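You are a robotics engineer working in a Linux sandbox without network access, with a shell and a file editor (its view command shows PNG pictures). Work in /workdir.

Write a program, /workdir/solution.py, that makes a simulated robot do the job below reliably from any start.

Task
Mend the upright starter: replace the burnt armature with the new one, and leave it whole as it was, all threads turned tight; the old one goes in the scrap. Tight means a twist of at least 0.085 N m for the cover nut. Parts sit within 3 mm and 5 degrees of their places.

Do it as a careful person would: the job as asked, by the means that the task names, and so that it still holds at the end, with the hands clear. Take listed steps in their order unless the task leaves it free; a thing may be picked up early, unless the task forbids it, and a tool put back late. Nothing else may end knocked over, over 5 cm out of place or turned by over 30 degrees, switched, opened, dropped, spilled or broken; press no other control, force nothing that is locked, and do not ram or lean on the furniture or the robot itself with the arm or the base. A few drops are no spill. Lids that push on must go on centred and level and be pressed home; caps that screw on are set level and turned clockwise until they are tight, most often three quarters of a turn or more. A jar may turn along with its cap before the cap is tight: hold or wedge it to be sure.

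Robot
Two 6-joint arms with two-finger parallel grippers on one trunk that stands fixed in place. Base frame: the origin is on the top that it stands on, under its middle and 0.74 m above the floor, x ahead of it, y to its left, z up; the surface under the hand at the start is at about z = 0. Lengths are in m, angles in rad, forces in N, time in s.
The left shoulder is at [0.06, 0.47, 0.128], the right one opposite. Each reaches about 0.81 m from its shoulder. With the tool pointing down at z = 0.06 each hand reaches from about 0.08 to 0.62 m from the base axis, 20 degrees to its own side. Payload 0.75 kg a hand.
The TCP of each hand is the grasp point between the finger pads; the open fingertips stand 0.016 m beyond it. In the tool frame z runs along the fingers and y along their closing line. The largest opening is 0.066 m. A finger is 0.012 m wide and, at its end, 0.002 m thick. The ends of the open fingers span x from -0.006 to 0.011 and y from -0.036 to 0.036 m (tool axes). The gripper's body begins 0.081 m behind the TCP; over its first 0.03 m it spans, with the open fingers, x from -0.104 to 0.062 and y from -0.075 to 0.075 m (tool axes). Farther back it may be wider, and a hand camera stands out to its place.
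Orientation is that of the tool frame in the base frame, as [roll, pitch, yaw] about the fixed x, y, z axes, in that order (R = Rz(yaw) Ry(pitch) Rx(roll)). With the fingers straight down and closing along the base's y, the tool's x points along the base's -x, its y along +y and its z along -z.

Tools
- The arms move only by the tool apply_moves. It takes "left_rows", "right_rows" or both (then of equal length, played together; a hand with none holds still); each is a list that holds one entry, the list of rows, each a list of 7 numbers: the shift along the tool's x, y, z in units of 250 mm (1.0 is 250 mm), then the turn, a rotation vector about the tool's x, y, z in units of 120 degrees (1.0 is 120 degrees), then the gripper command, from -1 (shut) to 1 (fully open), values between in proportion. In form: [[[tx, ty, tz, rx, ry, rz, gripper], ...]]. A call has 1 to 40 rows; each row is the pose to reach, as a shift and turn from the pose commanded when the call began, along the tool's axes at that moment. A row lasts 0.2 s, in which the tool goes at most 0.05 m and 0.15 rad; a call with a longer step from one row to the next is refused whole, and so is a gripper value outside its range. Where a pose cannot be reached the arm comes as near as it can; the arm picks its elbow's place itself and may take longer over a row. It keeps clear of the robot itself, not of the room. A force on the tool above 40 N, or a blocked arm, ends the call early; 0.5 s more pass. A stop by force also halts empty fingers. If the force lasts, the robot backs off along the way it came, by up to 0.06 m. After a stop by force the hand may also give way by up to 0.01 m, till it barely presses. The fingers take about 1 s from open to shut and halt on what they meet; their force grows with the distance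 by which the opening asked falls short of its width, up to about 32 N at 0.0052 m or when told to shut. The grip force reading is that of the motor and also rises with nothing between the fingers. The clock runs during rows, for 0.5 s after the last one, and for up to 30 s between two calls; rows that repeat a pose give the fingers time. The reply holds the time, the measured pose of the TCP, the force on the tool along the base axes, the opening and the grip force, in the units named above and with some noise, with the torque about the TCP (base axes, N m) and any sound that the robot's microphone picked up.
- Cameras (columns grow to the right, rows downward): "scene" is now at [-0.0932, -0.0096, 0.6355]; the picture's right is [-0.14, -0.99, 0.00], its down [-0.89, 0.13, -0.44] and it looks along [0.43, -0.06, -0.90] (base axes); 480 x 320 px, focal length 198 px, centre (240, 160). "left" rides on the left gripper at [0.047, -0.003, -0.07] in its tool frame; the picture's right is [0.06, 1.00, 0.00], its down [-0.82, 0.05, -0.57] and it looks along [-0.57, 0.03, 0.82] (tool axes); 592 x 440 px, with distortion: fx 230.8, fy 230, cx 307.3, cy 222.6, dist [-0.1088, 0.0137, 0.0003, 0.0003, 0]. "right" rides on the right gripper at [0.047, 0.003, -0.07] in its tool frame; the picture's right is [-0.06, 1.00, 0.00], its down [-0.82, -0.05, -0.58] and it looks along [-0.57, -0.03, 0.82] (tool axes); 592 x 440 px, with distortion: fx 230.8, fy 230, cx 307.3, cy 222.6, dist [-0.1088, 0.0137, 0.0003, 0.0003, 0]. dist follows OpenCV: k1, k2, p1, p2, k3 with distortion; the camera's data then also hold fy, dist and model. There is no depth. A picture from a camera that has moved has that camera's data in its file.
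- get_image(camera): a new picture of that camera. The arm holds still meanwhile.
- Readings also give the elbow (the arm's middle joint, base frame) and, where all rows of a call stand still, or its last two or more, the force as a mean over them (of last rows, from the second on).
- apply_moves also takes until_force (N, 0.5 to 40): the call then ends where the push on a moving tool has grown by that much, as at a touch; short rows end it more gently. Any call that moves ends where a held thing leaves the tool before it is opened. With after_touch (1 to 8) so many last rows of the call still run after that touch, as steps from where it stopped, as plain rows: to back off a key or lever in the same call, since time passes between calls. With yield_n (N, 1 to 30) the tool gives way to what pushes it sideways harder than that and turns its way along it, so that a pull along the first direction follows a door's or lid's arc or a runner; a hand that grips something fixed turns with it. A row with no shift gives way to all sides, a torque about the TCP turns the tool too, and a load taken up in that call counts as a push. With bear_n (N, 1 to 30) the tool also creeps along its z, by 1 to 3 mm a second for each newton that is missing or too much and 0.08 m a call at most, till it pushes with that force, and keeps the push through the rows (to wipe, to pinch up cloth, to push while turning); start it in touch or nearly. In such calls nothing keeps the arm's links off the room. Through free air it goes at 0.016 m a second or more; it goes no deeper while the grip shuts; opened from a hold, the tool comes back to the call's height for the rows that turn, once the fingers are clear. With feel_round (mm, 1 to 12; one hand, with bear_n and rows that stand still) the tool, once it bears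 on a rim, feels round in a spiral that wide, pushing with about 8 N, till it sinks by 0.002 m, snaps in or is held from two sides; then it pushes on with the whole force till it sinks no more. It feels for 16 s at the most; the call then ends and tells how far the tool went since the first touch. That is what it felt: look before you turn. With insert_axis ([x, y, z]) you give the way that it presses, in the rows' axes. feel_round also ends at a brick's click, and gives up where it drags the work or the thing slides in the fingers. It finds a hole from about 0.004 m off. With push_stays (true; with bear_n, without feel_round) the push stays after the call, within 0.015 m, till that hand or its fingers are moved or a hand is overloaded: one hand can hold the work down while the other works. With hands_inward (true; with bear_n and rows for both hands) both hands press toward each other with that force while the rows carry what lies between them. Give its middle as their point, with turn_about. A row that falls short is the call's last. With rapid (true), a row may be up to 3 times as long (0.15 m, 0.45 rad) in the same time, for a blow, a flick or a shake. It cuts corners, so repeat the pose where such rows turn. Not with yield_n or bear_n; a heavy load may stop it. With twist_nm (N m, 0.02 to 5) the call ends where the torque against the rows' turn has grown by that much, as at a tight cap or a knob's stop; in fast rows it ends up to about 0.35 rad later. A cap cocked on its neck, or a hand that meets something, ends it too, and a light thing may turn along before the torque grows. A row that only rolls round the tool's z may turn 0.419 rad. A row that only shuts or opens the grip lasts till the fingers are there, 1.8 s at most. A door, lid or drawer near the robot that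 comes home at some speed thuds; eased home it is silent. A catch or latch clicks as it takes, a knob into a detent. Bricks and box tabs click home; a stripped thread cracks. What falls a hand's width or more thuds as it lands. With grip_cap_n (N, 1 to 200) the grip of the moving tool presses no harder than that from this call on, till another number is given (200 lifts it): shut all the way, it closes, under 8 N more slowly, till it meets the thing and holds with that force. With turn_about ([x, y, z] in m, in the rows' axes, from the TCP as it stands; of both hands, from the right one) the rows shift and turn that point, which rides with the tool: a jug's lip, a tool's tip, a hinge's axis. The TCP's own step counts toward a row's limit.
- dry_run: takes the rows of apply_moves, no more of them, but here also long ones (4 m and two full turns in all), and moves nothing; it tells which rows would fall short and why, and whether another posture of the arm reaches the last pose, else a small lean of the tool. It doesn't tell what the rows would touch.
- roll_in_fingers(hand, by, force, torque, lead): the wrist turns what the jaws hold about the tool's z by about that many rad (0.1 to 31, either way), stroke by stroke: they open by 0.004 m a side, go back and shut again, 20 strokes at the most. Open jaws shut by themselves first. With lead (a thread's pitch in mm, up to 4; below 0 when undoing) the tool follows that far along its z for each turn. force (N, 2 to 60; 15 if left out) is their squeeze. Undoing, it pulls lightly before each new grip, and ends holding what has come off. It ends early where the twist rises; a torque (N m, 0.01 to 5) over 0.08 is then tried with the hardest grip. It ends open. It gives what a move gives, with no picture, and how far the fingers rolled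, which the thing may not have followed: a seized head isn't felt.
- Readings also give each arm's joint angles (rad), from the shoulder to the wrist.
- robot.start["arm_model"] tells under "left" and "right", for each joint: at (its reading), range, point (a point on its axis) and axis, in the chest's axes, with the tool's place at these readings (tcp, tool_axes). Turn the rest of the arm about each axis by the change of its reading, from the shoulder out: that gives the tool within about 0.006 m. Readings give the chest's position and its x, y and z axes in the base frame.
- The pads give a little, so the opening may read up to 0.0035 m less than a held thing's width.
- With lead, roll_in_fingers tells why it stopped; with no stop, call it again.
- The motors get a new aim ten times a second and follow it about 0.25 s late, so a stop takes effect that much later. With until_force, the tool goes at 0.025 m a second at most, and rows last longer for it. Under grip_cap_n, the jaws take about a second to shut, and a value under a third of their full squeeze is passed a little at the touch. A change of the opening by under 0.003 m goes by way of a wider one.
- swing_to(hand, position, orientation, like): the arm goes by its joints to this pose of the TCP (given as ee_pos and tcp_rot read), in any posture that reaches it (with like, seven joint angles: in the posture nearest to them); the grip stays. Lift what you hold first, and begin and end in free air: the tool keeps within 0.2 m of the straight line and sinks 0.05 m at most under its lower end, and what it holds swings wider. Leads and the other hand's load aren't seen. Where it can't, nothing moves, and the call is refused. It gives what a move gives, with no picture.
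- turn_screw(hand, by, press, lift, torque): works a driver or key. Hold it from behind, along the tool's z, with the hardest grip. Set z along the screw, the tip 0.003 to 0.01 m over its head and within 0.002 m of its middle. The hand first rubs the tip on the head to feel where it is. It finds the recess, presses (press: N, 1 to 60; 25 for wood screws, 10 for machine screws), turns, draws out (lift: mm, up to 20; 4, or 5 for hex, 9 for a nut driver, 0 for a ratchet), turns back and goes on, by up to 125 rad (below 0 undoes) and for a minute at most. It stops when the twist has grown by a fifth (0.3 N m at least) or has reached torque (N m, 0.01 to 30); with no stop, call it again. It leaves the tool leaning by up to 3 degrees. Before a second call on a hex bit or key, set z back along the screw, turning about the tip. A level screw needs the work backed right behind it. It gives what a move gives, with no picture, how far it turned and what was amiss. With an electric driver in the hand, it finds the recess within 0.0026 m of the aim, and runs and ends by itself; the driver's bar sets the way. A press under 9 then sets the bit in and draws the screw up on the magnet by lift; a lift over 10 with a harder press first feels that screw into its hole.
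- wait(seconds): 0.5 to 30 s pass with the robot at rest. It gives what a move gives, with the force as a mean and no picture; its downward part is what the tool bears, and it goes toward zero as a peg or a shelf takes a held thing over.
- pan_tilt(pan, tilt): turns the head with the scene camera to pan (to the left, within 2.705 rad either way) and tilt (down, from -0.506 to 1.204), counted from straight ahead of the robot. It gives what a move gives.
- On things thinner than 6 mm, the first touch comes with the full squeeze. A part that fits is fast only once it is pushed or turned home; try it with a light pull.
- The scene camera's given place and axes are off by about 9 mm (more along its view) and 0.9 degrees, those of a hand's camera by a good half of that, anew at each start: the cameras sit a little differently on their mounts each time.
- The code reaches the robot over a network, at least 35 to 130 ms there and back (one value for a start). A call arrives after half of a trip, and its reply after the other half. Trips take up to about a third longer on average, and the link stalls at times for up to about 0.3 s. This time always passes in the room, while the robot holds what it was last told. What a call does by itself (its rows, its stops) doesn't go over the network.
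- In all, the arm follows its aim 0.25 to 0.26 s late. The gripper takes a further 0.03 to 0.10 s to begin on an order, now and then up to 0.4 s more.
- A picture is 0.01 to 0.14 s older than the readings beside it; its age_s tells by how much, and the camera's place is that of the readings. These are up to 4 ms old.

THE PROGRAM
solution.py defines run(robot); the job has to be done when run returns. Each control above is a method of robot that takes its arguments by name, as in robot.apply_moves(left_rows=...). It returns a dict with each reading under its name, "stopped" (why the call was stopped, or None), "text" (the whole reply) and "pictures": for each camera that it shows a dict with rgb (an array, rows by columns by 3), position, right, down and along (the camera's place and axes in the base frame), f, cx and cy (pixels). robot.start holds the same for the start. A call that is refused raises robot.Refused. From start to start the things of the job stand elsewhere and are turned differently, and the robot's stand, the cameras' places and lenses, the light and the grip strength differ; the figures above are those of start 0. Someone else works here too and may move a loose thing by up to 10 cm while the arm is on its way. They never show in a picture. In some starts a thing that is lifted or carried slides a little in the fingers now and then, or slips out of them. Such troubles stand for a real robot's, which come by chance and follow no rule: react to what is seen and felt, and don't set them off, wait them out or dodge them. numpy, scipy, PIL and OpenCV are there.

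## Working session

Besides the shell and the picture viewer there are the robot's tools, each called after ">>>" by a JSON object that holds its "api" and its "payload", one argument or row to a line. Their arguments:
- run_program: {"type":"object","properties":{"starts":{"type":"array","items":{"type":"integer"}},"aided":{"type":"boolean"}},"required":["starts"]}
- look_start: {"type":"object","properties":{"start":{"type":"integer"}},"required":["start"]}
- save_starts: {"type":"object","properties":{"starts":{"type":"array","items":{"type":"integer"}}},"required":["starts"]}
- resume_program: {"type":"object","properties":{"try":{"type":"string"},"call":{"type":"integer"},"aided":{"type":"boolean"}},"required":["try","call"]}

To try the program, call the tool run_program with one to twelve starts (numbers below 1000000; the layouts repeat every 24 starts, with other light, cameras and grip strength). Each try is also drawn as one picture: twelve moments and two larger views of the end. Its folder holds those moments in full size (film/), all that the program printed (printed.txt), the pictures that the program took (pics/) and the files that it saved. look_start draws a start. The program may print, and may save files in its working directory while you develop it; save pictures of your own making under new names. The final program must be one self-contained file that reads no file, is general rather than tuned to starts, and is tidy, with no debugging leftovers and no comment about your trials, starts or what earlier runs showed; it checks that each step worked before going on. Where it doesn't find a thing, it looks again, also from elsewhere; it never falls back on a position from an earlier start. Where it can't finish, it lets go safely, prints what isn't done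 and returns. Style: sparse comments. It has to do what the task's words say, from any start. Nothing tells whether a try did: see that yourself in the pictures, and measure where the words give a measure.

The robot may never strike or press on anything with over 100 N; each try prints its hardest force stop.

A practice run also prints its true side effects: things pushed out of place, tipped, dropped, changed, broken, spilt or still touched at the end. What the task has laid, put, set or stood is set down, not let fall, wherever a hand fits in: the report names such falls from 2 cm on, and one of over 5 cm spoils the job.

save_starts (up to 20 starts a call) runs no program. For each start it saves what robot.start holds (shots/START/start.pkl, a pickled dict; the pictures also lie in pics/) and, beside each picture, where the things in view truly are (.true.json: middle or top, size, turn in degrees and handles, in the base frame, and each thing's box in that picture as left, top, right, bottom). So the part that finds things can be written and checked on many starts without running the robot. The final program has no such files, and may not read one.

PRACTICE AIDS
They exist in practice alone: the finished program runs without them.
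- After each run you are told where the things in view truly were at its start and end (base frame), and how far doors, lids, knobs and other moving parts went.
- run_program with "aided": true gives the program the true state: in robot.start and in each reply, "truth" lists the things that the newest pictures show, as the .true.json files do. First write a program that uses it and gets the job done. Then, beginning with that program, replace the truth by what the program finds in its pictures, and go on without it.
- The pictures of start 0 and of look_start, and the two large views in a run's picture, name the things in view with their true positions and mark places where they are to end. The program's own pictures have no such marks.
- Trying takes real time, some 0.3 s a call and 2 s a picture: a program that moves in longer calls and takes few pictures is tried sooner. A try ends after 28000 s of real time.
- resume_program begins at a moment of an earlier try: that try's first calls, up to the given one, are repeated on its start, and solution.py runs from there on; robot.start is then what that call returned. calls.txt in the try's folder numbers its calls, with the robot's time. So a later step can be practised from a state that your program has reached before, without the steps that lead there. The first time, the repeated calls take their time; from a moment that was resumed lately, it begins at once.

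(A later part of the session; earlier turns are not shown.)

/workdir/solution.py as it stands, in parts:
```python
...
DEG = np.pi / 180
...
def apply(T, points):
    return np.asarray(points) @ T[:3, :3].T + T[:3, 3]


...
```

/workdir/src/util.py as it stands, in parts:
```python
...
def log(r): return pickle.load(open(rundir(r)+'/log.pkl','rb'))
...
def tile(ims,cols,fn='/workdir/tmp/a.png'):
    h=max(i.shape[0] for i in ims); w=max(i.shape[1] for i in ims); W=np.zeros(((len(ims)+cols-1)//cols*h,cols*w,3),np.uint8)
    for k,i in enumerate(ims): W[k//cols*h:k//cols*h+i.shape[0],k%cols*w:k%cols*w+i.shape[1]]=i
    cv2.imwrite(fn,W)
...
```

>>> {"api": "run_program", "payload": {
  "starts": [0,2,14,15],
  "aided": true
}}

```text
start 0: the program ran to its end; ended at 143 s after 60 calls; force stops 0; side effects: st armature is still touched; picture: runs/012_start0/film.png
truly, at the start (base frame, m): starter housing middle [0.208, 0.123, 0.079], turned -69.0 degrees; starter can middle [0.208, 0.123, 0.086], turned -69.0 degrees; new armature middle [0.35, 0.058, 0.018], turned 170.0 degrees; brush plate middle [0.208, 0.123, 0.118], turned -69.0 degrees; starter end cover middle [0.208, 0.123, 0.134], turned -69.0 degrees; cover nut middle [0.196, 0.155, 0.152], turned -69.0 degrees; cover nut middle [0.221, 0.09, 0.152], turned -69.0 degrees; scrap top [0.275, -0.336, 0.004], turned -81.0 degrees; armature block middle [0.193, -0.132, 0.02], turned -69.0 degrees; starter leaflet middle [0.48, 0.024, 0.133], turned -89.0 degrees; pressure plate middle [0.363, 0.435, 0.032], turned -80.0 degrees; steel plate middle [0.223, 0.435, 0.021], turned -94.0 degrees; scrap tray middle [0.275, -0.336, 0.018], turned -81.0 degrees; ribbed plate rest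 middle [0.293, 0.505, 0.01], turned -90.0 degrees
truly, at the end (base frame, m): starter housing middle [0.208, 0.123, 0.079], turned -69.0 degrees; starter can middle [0.208, 0.123, 0.086], turned -69.0 degrees; new armature middle [0.261, 0.006, 0.136], turned -152.0 degrees; brush plate middle [0.208, 0.123, 0.118], turned -69.0 degrees; starter end cover middle [0.208, 0.123, 0.134], turned -69.0 degrees; cover nut middle [0.196, 0.155, 0.152], turned -69.0 degrees; cover nut middle [0.221, 0.09, 0.152], turned -69.0 degrees; scrap top [0.275, -0.336, 0.004], turned -81.0 degrees; armature block middle [0.193, -0.132, 0.02], turned -69.0 degrees; starter leaflet middle [0.48, 0.024, 0.133], turned -89.0 degrees; scrap tray middle [0.275, -0.336, 0.018], turned -81.0 degrees; pressure plate middle [0.363, 0.435, 0.032], turned -80.0 degrees; steel plate middle [0.223, 0.435, 0.021], turned -94.0 degrees; ribbed plate rest middle [0.293, 0.505, 0.01], turned -90.0 degrees; steel plate middle [0.363, 0.575, 0.021], turned -78.0 degrees; steel plate middle [0.223, 0.575, 0.021], turned -83.0 degrees
86] -69.0 head [-8.51  1.82  0.  ]
new armature [8.27 2.36]
armature block [-2.14 -0.42]
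scrap tray [-0.41 -5.65]
[('right', 0), ('right', 1), ('right', 2), ('right', 4)]
40 spot new armature 0.52 m 13 [-16.07   4.02  -5.27] [-0.85  0.13  4.48] 0.81
[ 0.35  0.06 -0.  ] [([0.35, 0.058, 0.018], 170.0, 90)]
42 spot new armature 0.55 m 9 [ 0.76  1.82 -5.04] [ 0.38 -0.05  0.16] 0.78
46 MARK at new t 118.9
47 gripped r t 120.2 err [ 0.31 -0.4   0.55] [ 0.2   0.2  -0.18] F [3.3, 4.9, 0.7] T [-0.13, 0.1, 0.06] op 0.0212 ff 32.5
48 gripped r t 120.2 err [ 0.31 -0.4   0.55] [ 0.2   0.2  -0.18] F [3.3, 4.9, 0.7] T [-0.13, 0.1, 0.06] op 0.0212 ff 32.5
48 held new armature 0.49 m 2 [ 0.07 -1.    3.39] [ 0.11 -0.94 -0.29]
   total [ 0.07 -1.    3.39  0.11 -0.94 -0.29] [([0.35, 0.058, 0.018], 171.0, 90)]
50 lift r t 122.4 err [ 0.11 -1.42 -2.12] [-0.17  0.01 -0.35] F [0.1, -0.6, -4.5] T [-0.15, 0.16, 0.06] op 0.0212 ff 31.3
50 held new armature 0.46 m 2 [-4.07 -0.06  1.33] [ 0.24 -3.7  -0.05]
   total [-4.   -1.05  4.72  0.36 -4.64 -0.34] [([0.351, 0.057, 0.019], 178.0, 85)]
52 lift r t 125.3 err [-0.26 -0.73 -2.84] [-0.17  0.25 -0.3 ] F [0.4, -0.2, -6.4] T [-0.07, 0.05, 0.05] op 0.0209 ff 32.2
52 held new armature 0.52 m 6 [-18.3   -0.5   16.46] [  0.46 -15.65  -0.06]
   total [-22.3   -1.55  21.18   0.85 -20.29  -0.37] [([0.35, 0.056, 0.023], -168.0, 71)]
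54 lift r t 128.6 err [ 0.81 -0.51 -4.21] [-0.17  0.03 -0.29] F [1.2, 0.9, -5.1] T [-0.08, -0.01, 0.0] op 0.0209 ff 31.9
54 held new armature 0.52 m 0 [-4.12  0.37  2.78] [-0.24 -2.95  0.09]
   total [-26.43  -1.18  23.96   0.64 -23.24  -0.21] [([0.351, 0.056, 0.04], -167.0, 68)]
56 waited r t 133.6 err [ 0.85 -0.71 -3.25] [-0.2   0.01 -0.28] F [1.1, 0.4, -5.7] T [-0.03, -0.03, -0.01] op 0.0209 ff 32.1
56 held new armature 0.50 m 0 [-0.54  0.69  0.58] [-0.3  -0.26  0.22]
   total [-26.96  -0.49  24.55   0.39 -23.5    0.06] [([0.351, 0.056, 0.041], -167.0, 67)]
58 swung r t 138.6 err [ 1.6  -0.08 -0.83] [ 0.05 -0.1  -0.38] F [1.6, 1.7, -3.4] T [-0.11, 0.11, 0.05] op 0.0209 ff 31.8
58 held new armature 0.54 m 1 [-1.69 -1.32  0.96] [ 0.51 -1.2  -0.43]
   total [-28.65  -1.81  25.5    0.81 -24.7   -0.46] [([0.261, 0.006, 0.136], -152.0, 60)]
60 waited r t 142.6 err [ 1.6  -0.13 -0.72] [ 0.03 -0.14 -0.37] F [2.1, 2.2, -2.8] T [-0.08, 0.06, -0.01] op 0.0209 ff 31.8
60 held new armature 0.53 m 0 [-0.08 -0.   -0.04] [-0.01 -0.06 -0.  ]
   total [-28.74  -1.81  25.46   0.8  -24.76  -0.46] [([0.261, 0.006, 0.136], -152.0, 60)]

start 2: the program ran to its end; ended at 135 s after 60 calls; force stops 0; side effects: st armature is still touched; picture: runs/012_start2/film.png
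truly, at the start (base frame, m): starter housing middle [0.313, 0.008, 0.079], turned -101.0 degrees; starter can middle [0.313, 0.008, 0.086], turned -101.0 degrees; new armature middle [0.144, -0.057, 0.018], turned 138.0 degrees; brush plate middle [0.313, 0.008, 0.118], turned -101.0 degrees; starter end cover middle [0.313, 0.008, 0.134], turned -101.0 degrees; cover nut middle [0.32, 0.042, 0.152], turned -101.0 degrees; cover nut middle [0.307, -0.027, 0.152], turned -101.0 degrees; scrap top [0.139, -0.241, 0.004], turned -79.0 degrees; armature block middle [0.331, -0.171, 0.02], turned -79.0 degrees; scrap tray middle [0.139, -0.241, 0.018], turned -79.0 degrees; starter leaflet middle [0.573, -0.004, 0.133], turned -78.0 degrees; steel plate middle [0.273, 0.385, 0.021], turned -94.0 degrees; pressure plate middle [0.413, 0.385, 0.032], turned -80.0 degrees
truly, at the end (base frame, m): starter housing middle [0.313, 0.008, 0.079], turned -101.0 degrees; starter can middle [0.313, 0.008, 0.086], turned -101.0 degrees; new armature middle [0.189, 0.069, 0.146], turned 136.0 degrees; brush plate middle [0.313, 0.008, 0.118], turned -101.0 degrees; starter end cover middle [0.313, 0.008, 0.134], turned -101.0 degrees; cover nut middle [0.32, 0.042, 0.152], turned -101.0 degrees; cover nut middle [0.307, -0.027, 0.152], turned -101.0 degrees; scrap top [0.139, -0.241, 0.004], turned -79.0 degrees; armature block middle [0.331, -0.171, 0.02], turned -79.0 degrees; steel plate middle [0.273, 0.385, 0.021], turned -94.0 degrees; pressure plate middle [0.413, 0.385, 0.032], turned -80.0 degrees; steel plate middle [0.273, 0.525, 0.021], turned -83.0 degrees; ribbed plate rest middle [0.343, 0.455, 0.01], turned -90.0 degrees; scrap tray middle [0.139, -0.241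, 0.018], turned -79.0 degrees; steel plate middle [0.413, 0.525, 0.021], turned -78.0 degrees; starter leaflet middle [0.573, -0.004, 0.133], turned -78.0 degrees
57   0.  ]
new armature [-0.18  0.71]
armature block [-3.48  4.92]
scrap tray [-7.46 12.06]
[('right', 2), ('left', 2), ('right', 4), ('left', 4)]
39 spot new armature 0.57 m 11 [-0.58 -0.34 -6.03] [-0.24  0.22 -0.48] 0.87
[ 0.14 -0.06 -0.01] [([0.144, -0.057, 0.018], 138.0, 90)]
41 spot new armature 0.49 m 7 [ 0.13  0.09 -5.27] [ 0.06 -0.06  0.16] 0.75
46 MARK at new t 112.8
47 gripped r t 114.2 err [-0.01  0.27 -0.56] [ 0.06  0.11 -0.14] F [1.6, 6.5, -0.1] T [-0.12, -0.11, -0.03] op 0.0211 ff 32.6
48 gripped r t 114.2 err [-0.01  0.27 -0.56] [ 0.06  0.11 -0.14] F [1.6, 6.5, -0.1] T [-0.12, -0.11, -0.03] op 0.0211 ff 32.6
48 held new armature 0.55 m 2 [-1.21 -0.73  1.18] [ 0.23 -3.15 -0.38]
   total [-1.21 -0.73  1.18  0.23 -3.15 -0.38] [([0.144, -0.057, 0.018], 138.0, 90)]
50 lift r t 116.4 err [0.08 0.25 2.63] [ 0.16  0.   -0.13] F [-0.5, -0.1, -4.3] T [0.13, -0.23, -0.05] op 0.0211 ff 32.4
50 held new armature 0.59 m 2 [-8.46  1.02 12.06] [-0.33 -9.06  0.48]
   total [ -9.67   0.29  13.24  -0.06 -12.2    0.13] [([0.144, -0.057, 0.02], 138.0, 78)]
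52 lift r t 118.7 err [-0.52 -0.86  2.78] [-0.11  0.12 -0.09] F [-2.0, -4.9, -4.1] T [0.21, -0.2, -0.03] op 0.0211 ff 32.6
52 held new armature 0.48 m 3 [-14.29  -0.06  15.48] [ -0.06 -11.8   -0.07]
   total [-23.96   0.22  28.72  -0.14 -24.     0.07] [([0.145, -0.056, 0.027], 137.0, 66)]
54 lift r t 121.5 err [ 0.57 -0.34  1.4 ] [-0.01 -0.11  0.17] F [-0.6, -0.2, -6.1] T [0.22, -0.07, -0.03] op 0.0211 ff 32.8
54 held new armature 0.48 m 4 [-18.55  -0.79  11.91] [  0.17 -13.06  -0.42]
   total [-42.51  -0.57  40.63  -0.08 -37.06  -0.41] [([0.149, -0.053, 0.039], 137.0, 53)]
56 waited r t 126.4 err [ 0.55 -0.25  2.03] [ 0.07 -0.03  0.15] F [-0.7, -1.0, -4.6] T [0.18, -0.19, -0.03] op 0.0211 ff 33.1
56 held new armature 0.53 m 1 [-0.49  0.5  -2.78] [-0.19 -0.63  0.14]
   total [-43.    -0.06  37.85  -0.22 -37.69  -0.21] [([0.149, -0.053, 0.04], 137.0, 53)]
58 swung r t 131.1 err [-0.17  0.49  2.81] [ 0.4  -0.21  0.04] F [0.8, 4.1, -3.5] T [0.1, -0.02, -0.03] op 0.0211 ff 32.7
58 held new armature 0.57 m 1 [-0.4  -0.43  3.02] [ 0.14 -0.04 -0.13]
   total [-43.4   -0.49  40.87  -0.13 -37.73  -0.39] [([0.189, 0.069, 0.146], 136.0, 21)]
60 waited r t 135.0 err [-0.11  0.17  2.85] [ 0.32 -0.3   0.1 ] F [0.7, 1.9, -3.4] T [0.12, -0.02, -0.06] op 0.0211 ff 33.1
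60 held new armature 0.57 m 0 [-0.04 -0.03  0.05] [ 0.01 -0.   -0.01]
   total [-43.44  -0.52  40.91  -0.12 -37.73  -0.39] [([0.189, 0.069, 0.146], 136.0, 21)]

start 14: the program ran to its end; ended at 137 s after 56 calls; force stops 0; side effects: st armature is still touched; picture: runs/012_start14/film.png
truly, at the start (base frame, m): starter housing middle [0.227, 0.045, 0.079], turned -48.0 degrees; starter can middle [0.227, 0.045, 0.086], turned -48.0 degrees; new armature middle [0.389, -0.171, 0.018], turned 178.0 degrees; brush plate middle [0.227, 0.046, 0.118], turned -48.0 degrees; starter end cover middle [0.227, 0.046, 0.134], turned -48.0 degrees; cover nut middle [0.204, 0.072, 0.152], turned -48.0 degrees; cover nut middle [0.25, 0.019, 0.152], turned -48.0 degrees; scrap top [0.36, -0.378, 0.004], turned -115.0 degrees; armature block middle [0.248, -0.156, 0.02], turned -73.0 degrees; starter leaflet middle [0.573, 0.077, 0.133], turned -87.0 degrees; scrap tray middle [0.36, -0.378, 0.018], turned -115.0 degrees; steel plate middle [0.273, 0.385, 0.021], turned -94.0 degrees; pressure plate middle [0.413, 0.385, 0.032], turned -80.0 degrees
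truly, at the end (base frame, m): starter housing middle [0.227, 0.045, 0.079], turned -48.0 degrees; starter can middle [0.227, 0.045, 0.086], turned -48.0 degrees; new armature middle [0.474, -0.063, 0.138], turned -173.0 degrees; brush plate middle [0.227, 0.046, 0.118], turned -48.0 degrees; starter end cover middle [0.227, 0.046, 0.134], turned -48.0 degrees; cover nut middle [0.204, 0.072, 0.152], turned -48.0 degrees; cover nut middle [0.25, 0.019, 0.152], turned -48.0 degrees; scrap top [0.36, -0.378, 0.004], turned -115.0 degrees; starter leaflet middle [0.573, 0.077, 0.133], turned -87.0 degrees; armature block middle [0.248, -0.156, 0.02], turned -73.0 degrees; steel plate middle [0.273, 0.385, 0.021], turned -94.0 degrees; pressure plate middle [0.413, 0.385, 0.032], turned -80.0 degrees; steel plate middle [0.273, 0.525, 0.021], turned -83.0 degrees; ribbed plate rest middle [0.343, 0.455, 0.01], turned -90.0 degrees; steel plate middle [0.413, 0.525, 0.021], turned -78.0 degrees; scrap tray middle [0.36, -0.378, 0.018], turned -115.0 degrees
.37 6.18 0.  ]
new armature [ 9.95 -1.14]
armature block [0.25 1.06]
scrap tray [ 5.04 -1.98]
[('right', 0), ('left', 1), ('right', 2), ('right', 4)]
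39 spot new armature 0.56 m 3 [-8.88  3.77 -2.68] [ 0.07 -0.01 -0.75] 0.85
[ 0.39 -0.17 -0.  ] [([0.389, -0.171, 0.018], 178.0, 90)]
41 spot new armature 0.53 m 2 [ 0.42 -0.08 -2.98] [0.06 0.   0.04] 0.80
42 MARK at new t 113.0
43 gripped r t 114.6 err [ 0.35  0.27 -0.61] [ 0.13 -0.09 -0.01] F [4.4, 7.4, 1.6] T [-0.13, 0.09, 0.0] op 0.0211 ff 29.4
44 gripped r t 114.6 err [ 0.35  0.27 -0.61] [ 0.13 -0.09 -0.01] F [4.4, 7.4, 1.6] T [-0.13, 0.09, 0.0] op 0.0211 ff 29.4
44 held new armature 0.58 m 2 [ 2.66  1.44 -2.64] [-0.53  0.26  0.78]
   total [ 2.66  1.44 -2.64 -0.53  0.26  0.78] [([0.389, -0.171, 0.018], 177.0, 90)]
46 lift r t 117.0 err [1.   0.33 0.62] [-0.06 -0.34  0.31] F [7.8, 9.2, -2.4] T [0.07, 0.0, 0.08] op 0.0211 ff 29.1
46 held new armature 0.53 m 3 [-11.42  -1.6   13.19] [  0.7  -10.43  -0.66]
   total [ -8.76  -0.15  10.55   0.1  -10.18   0.07] [([0.391, -0.171, 0.02], 178.0, 81)]
48 lift r t 119.5 err [ 0.33  0.49 -1.39] [-0.19 -0.03  0.16] F [10.5, 13.9, -2.7] T [-0.12, 0.11, -0.07] op 0.0213 ff 29.1
48 held new armature 0.53 m 3 [-14.37   0.23  11.9 ] [  0.21 -11.     0.26]
   total [-23.13   0.07  22.45   0.32 -21.17   0.33] [([0.39, -0.169, 0.025], 179.0, 69)]
50 lift r t 122.7 err [ 0.13  0.15 -2.12] [-0.29  0.09  0.1 ] F [10.6, 16.3, -1.9] T [-0.1, 0.1, -0.08] op 0.0213 ff 28.9
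50 held new armature 0.50 m 4 [-20.64   0.05  11.25] [ -0.13 -13.67  -0.08]
   total [-43.77   0.13  33.7    0.14 -34.85   0.31] [([0.39, -0.165, 0.036], 180.0, 55)]
52 waited r t 127.6 err [ 0.33  0.2  -1.98] [-0.19 -0.    0.15] F [8.2, 12.4, -3.9] T [-0.06, 0.08, -0.02] op 0.0213 ff 28.6
52 held new armature 0.50 m 0 [-0.28  0.33 -0.17] [-0.17 -0.23  0.07]
   total [-44.05   0.45  33.52   0.   -35.08   0.43] [([0.39, -0.165, 0.036], 180.0, 54)]
54 swung r t 132.7 err [-0.75  1.18 -3.06] [-0.28 -0.11  0.31] F [-0.6, -0.4, -5.0] T [0.06, -0.02, 0.1] op 0.0211 ff 28.3
54 held new armature 0.58 m 4 [-14.94   1.2    2.54] [ -0.53 -10.17   0.39]
   total [-58.99   1.66  36.06  -0.44 -45.24   0.97] [([0.475, -0.063, 0.137], -173.0, 26)]
56 waited r t 136.6 err [-1.23  0.38 -1.89] [-0.42 -0.01  0.15] F [-4.8, -4.5, -7.2] T [0.08, -0.04, 0.03] op 0.0211 ff 28.5
56 held new armature 0.55 m 0 [-0.11  0.01 -0.16] [ 0.01 -0.14  0.01]
   total [-59.1    1.67  35.9   -0.42 -45.38   0.98] [([0.474, -0.063, 0.138], -173.0, 26)]

start 15: the program ran to its end; ended at 133 s after 57 calls; force stops 0; side effects: st armature is still touched; picture: runs/012_start15/film.png
truly, at the start (base frame, m): starter housing middle [0.322, 0.08, 0.079], turned -135.0 degrees; starter can middle [0.322, 0.08, 0.086], turned -135.0 degrees; new armature middle [0.111, 0.075, 0.018], turned -127.0 degrees; brush plate middle [0.323, 0.08, 0.118], turned -135.0 degrees; starter end cover middle [0.323, 0.08, 0.134], turned -135.0 degrees; cover nut middle [0.347, 0.105, 0.152], turned -135.0 degrees; cover nut middle [0.298, 0.055, 0.152], turned -135.0 degrees; scrap top [0.19, -0.332, 0.004], turned -69.0 degrees; starter leaflet middle [0.569, 0.05, 0.133], turned -91.0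 degrees; scrap tray middle [0.19, -0.332, 0.018], turned -69.0 degrees; armature block middle [0.217, -0.106, 0.02], turned -87.0 degrees; pressure plate middle [0.363, 0.435, 0.032], turned -80.0 degrees; steel plate middle [0.223, 0.435, 0.021], turned -94.0 degrees
truly, at the end (base frame, m): starter housing middle [0.322, 0.08, 0.079], turned -135.0 degrees; starter can middle [0.322, 0.08, 0.086], turned -135.0 degrees; new armature middle [0.013, 0.006, 0.177], turned -148.0 degrees; brush plate middle [0.323, 0.08, 0.118], turned -135.0 degrees; starter end cover middle [0.323, 0.08, 0.134], turned -135.0 degrees; scrap top [0.19, -0.332, 0.004], turned -69.0 degrees; armature block middle [0.217, -0.106, 0.02], turned -87.0 degrees; scrap tray middle [0.19, -0.332, 0.018], turned -69.0 degrees
  82.38  45.3 ] [0.322, 0.08, 0.086] -135.0 head [-1.4   1.66  0.  ]
new armature [-5.92  2.02]
armature block [-7.96  2.08]
scrap tray [-8.31  3.13]
[('left', 0), ('left', 1), ('left', 2), ('left', 4)]
40 spot new armature 0.52 m 2 [-2.47 -6.2  -1.76] [-0.19 -0.26 -0.93] 0.83
[ 0.1   0.07 -0.  ] [([0.111, 0.075, 0.018], -127.0, 90)]
42 spot new armature 0.53 m 3 [-0.03  0.05 -1.34] [-0.35 -0.45 -0.61] 0.69
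43 MARK at new t 110.7
44 gripped l t 111.9 err [-0.07 -0.59  0.64] [-0.33  0.05 -0.05] F [0.4, 0.1, -0.8] T [-0.15, 0.07, -0.1] op 0.0214 ff 23.0
45 gripped l t 111.9 err [-0.07 -0.59  0.64] [-0.33  0.05 -0.05] F [0.4, 0.1, -0.8] T [-0.15, 0.07, -0.1] op 0.0214 ff 23.0
45 held new armature 0.45 m 1 [-2.43 -0.93  1.56] [ 0.34 -2.26 -0.44]
   total [-2.43 -0.93  1.56  0.34 -2.26 -0.44] [([0.111, 0.075, 0.018], -127.0, 90)]
47 lift l t 113.9 err [-0.52 -0.69  1.27] [-0.3   0.18 -0.03] F [-1.1, -1.1, -4.2] T [0.2, 0.08, -0.01] op 0.0214 ff 22.8
47 held new armature 0.47 m 1 [-3.77  0.26  4.  ] [-0.33 -4.01  0.11]
   total [-6.19 -0.67  5.56  0.03 -6.27 -0.32] [([0.111, 0.075, 0.022], -127.0, 85)]
49 lift l t 116.4 err [-0.37 -0.07  1.26] [-0.14  0.23  0.15] F [0.1, 0.4, -5.4] T [-0.07, 0.17, -0.01] op 0.0214 ff 23.1
49 held new armature 0.47 m 0 [-1.37 -0.07  1.64] [ 0.19 -1.09 -0.07]
   total [-7.56 -0.74  7.2   0.22 -7.36 -0.4 ] [([0.111, 0.076, 0.035], -127.0, 84)]
51 lift l t 119.4 err [-0.32 -0.61  1.65] [-0.19  0.24  0.08] F [-0.2, -2.9, -2.6] T [0.14, 0.08, 0.06] op 0.0214 ff 23.1
51 held new armature 0.46 m 1 [-0.98  0.81  1.02] [-0.08 -0.77  0.23]
   total [-8.54  0.07  8.22  0.16 -8.12 -0.17] [([0.111, 0.075, 0.055], -127.0, 84)]
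53 waited l t 124.3 err [-0.11 -0.54  1.71] [-0.21  0.22  0.12] F [-0.8, -2.9, -4.1] T [0.15, 0.12, 0.02] op 0.0214 ff 22.8
53 held new armature 0.46 m 0 [ 0.76 -0.28 -0.55] [ 0.19  1.31 -0.19]
   total [-7.78 -0.21  7.67  0.33 -6.81 -0.38] [([0.111, 0.075, 0.055], -127.0, 84)]
55 swung l t 129.1 err [-1.4   0.37  2.23] [-0.29  0.08 -0.39] F [0.1, 1.1, -2.6] T [0.14, 0.05, 0.02] op 0.0214 ff 23.0
55 held new armature 0.53 m 3 [-1.07 -0.55  0.82] [-0.22 -1.79 -0.1 ]
   total [-8.86 -0.76  8.49  0.11 -8.61 -0.46] [([0.013, 0.007, 0.177], -148.0, 90)]
57 waited l t 132.9 err [-1.42  0.24  2.5 ] [-0.34  0.06 -0.41] F [0.6, 0.3, -2.4] T [0.14, 0.03, 0.03] op 0.0214 ff 23.1
57 held new armature 0.52 m 0 [-0.17 -0.04  0.17] [-0.02 -0.19 -0.  ]
   total [-9.03 -0.81  8.66  0.1  -8.8  -0.46] [([0.013, 0.006, 0.177], -148.0, 90)]
```

```bash
cd /workdir/src; cat > t11.py <<'E'
from util import *
from solution import *
for st in (0,2,14,15):
    L=log('012_start%d'%st); out=[]
    for e in L:
        if e[0]=='pic':
            for a in e[5]['arms']:
                if a['held'] is not None:
                    H=a['hold']; ax=H[:3,2]; out.append('b%.0f p%s'%(np.arccos(-ax[2])/DEG,np.round(apply(H,[0,0,.0975])[[0,2]]*1e3-[0,16],1)))
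    print(st,*out)
    R=[]
    for e in L:
        if e[0]=='move' and e[11]: R.append((e[4]-e[8])*1e3)
    print(np.array(R))
ims=[cv2.imread(f'/workdir/runs/012_start{s}/{n}.jpg')[80:700,250:950] for s,n in((0,'a40'),(0,'h48'),(0,'h60'),(2,'h48'),(2,'h60'),(14,'h56'))]
tile([cv2.resize(i,None,fx=.85,fy=.85,interpolation=cv2.INTER_AREA) for i in ims],3)
E
python t11.py; head -32 ../runs/012_start0/printed.txt
```

```text
0 b55 p[ 3.4 -5. ] b54 p[ 4.4 -2.9] b50 p[ 4.2 -6.6] b35 p[ 5.4 -8. ] b32 p[ 5.5 -8. ] b31 p[ 5.4 -7.7] b30 p[ 5.4 -7.7]
[[ 0.08 -0.55 -6.27  2.2   6.34 -5.28]
 [-0.15 -3.65 -3.07 -0.91  2.79 -4.41]
 [ 0.6  -6.91 -2.83 -0.62  7.8  -0.89]
 [ 2.   -0.73 -1.91  0.73  6.16 -2.21]]
2 b62 p[ 3.4 -5. ] b59 p[ 4.8 -8.5] b50 p[ 5.3 -8.9] b38 p[ 5.5 -7.3] b25 p[ 5.9 -7. ] b24 p[  6.4 -10.2] b24 p[ 6.  -7.2]
[[ 0.37  4.63  0.94 -1.18 -2.67 -1.82]
 [ 0.29  5.48 -1.7  -1.58 -5.92 -2.15]
 [-0.15  1.9   1.57  3.23 -3.43  2.14]
 [-0.98  4.1   1.08  1.12  2.63  0.34]]
14 b55 p[ 3.4 -5. ] b55 p[ 5.8 -7.3] b45 p[ 5.8 -7.7] b34 p[ 5.9 -7.6] b20 p[ 5.9 -6.9] b20 p[ 6.  -7.2] b10 p[ 7.8 -9.1]
[[-1.57  0.15  1.44  7.28  1.93  2.72]
 [-0.91 -6.58  6.82  3.8  -2.17  2.25]
 [-0.75 -7.65  5.71  2.98 -2.66  2.01]
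 [-3.45 -1.21 -8.73  4.14  7.55 -0.13]]
15 b55 p[ 3.4 -5. ] b53 p[ 3.2 -6.5] b49 p[ 3.8 -7.8] b48 p[ 3.7 -7.6] b47 p[ 3.6 -7.5] b48 p[ 2.8 -6.4] b46 p[ 3.8 -7.8]
[[-0.2   3.71  0.19 -0.08  2.69 -1.16]
 [ 0.3   3.98  1.03 -5.8  -0.2   2.18]
 [ 0.8   3.89  2.63 -5.53  0.27  3.86]
 [-1.48  5.19  0.06 -7.79  3.59 10.6 ]]
7 learn 0.99 m 1 [-1.28 -0.31  0.52] [0.41 0.26 0.02]
9 learn 0.66 m 6 [ 14.32 -21.61 -20.21] [ 3.63 -1.75  6.81]
11 learn 0.67 m 8 [-2.45 -2.18 -0.48] [ 0.01 -0.45 -0.29]
13 learn 0.75 m 2 [0.5  1.12 0.41] [-0.15  0.04 -0.04]
16 learn 0.68 m 7 [-0.95  1.66  0.69] [-0.4  -0.11 -0.01]
18 learn 0.69 m 2 [0.42 0.   0.58] [-0.04  0.14  0.06]
20 learn 0.71 m 2 [-0.2   0.26  0.58] [-0.12 -0.1  -0.09]
22 learn 0.96 m 2 [-4.06  3.17 -6.38] [0.2  0.07 0.04]
24 learn 0.66 m 8 [-27.41   0.04   0.67] [-1.99  0.63 -2.2 ]
26 learn 0.67 m 3 [-0.98 -2.95  1.04] [ 0.53 -0.23  0.18]
28 learn 0.76 m 2 [-0.37 -0.71 -0.99] [ 0.23  0.06 -0.03]
31 learn 0.68 m 3 [0.79 1.07 0.15] [-0.15  0.13  0.1 ]
33 learn 0.73 m 2 [ 0.48  0.37 -0.2 ] [0.02 0.05 0.06]
35 learn 0.71 m 1 [0.06 0.07 0.35] [-0.03 -0.03 -0.01]
37 MARK surveyed t 100.7
starter [204.48 124.56 112.05] [0.208, 0.123, 0.086] -69.0 head [-8.51  1.82  0.  ]
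new armature [8.27 2.36]
armature block [-2.14 -0.42]
scrap tray [-0.41 -5.65]
[('right', 0), ('right', 1), ('right', 2), ('right', 4)]
40 spot new armature 0.52 m 13 [-16.07   4.02  -5.27] [-0.85  0.13  4.48] 0.81
[ 0.35  0.06 -0.  ] [([0.35, 0.058, 0.018], 170.0, 90)]
42 spot new armature 0.55 m 9 [ 0.76  1.82 -5.04] [ 0.38 -0.05  0.16] 0.78
46 MARK at new t 118.9
47 gripped r t 120.2 err [ 0.31 -0.4   0.55] [ 0.2   0.2  -0.18] F [3.3, 4.9, 0.7] T [-0.13, 0.1, 0.06] op 0.0212 ff 32.5
48 gripped r t 120.2 err [ 0.31 -0.4   0.55] [ 0.2   0.2  -0.18] F [3.3, 4.9, 0.7] T [-0.13, 0.1, 0.06] op 0.0212 ff 32.5
48 held new armature 0.49 m 2 [ 0.07 -1.    3.39] [ 0.11 -0.94 -0.29]
   total [ 0.07 -1.    3.39  0.11 -0.94 -0.29] [([0.35, 0.058, 0.018], 171.0, 90)]
50 lift r t 122.4 err [ 0.11 -1.42 -2.12] [-0.17  0.01 -0.35] F [0.1, -0.6, -4.5] T [-0.15, 0.16, 0.06] op 0.0212 ff 31.3
50 held new armature 0.46 m 2 [-4.07 -0.06  1.33] [ 0.24 -3.7  -0.05]
   total [-4.   -1.05  4.72  0.36 -4.64 -0.34] [([0.351, 0.057, 0.019], 178.0, 85)]
52 lift r t 125.3 err [-0.26 -0.73 -2.84] [-0.17  0.25 -0.3 ] F [0.4, -0.2, -6.4] T [-0.07, 0.05, 0.05] op 0.0209 ff 32.2
```

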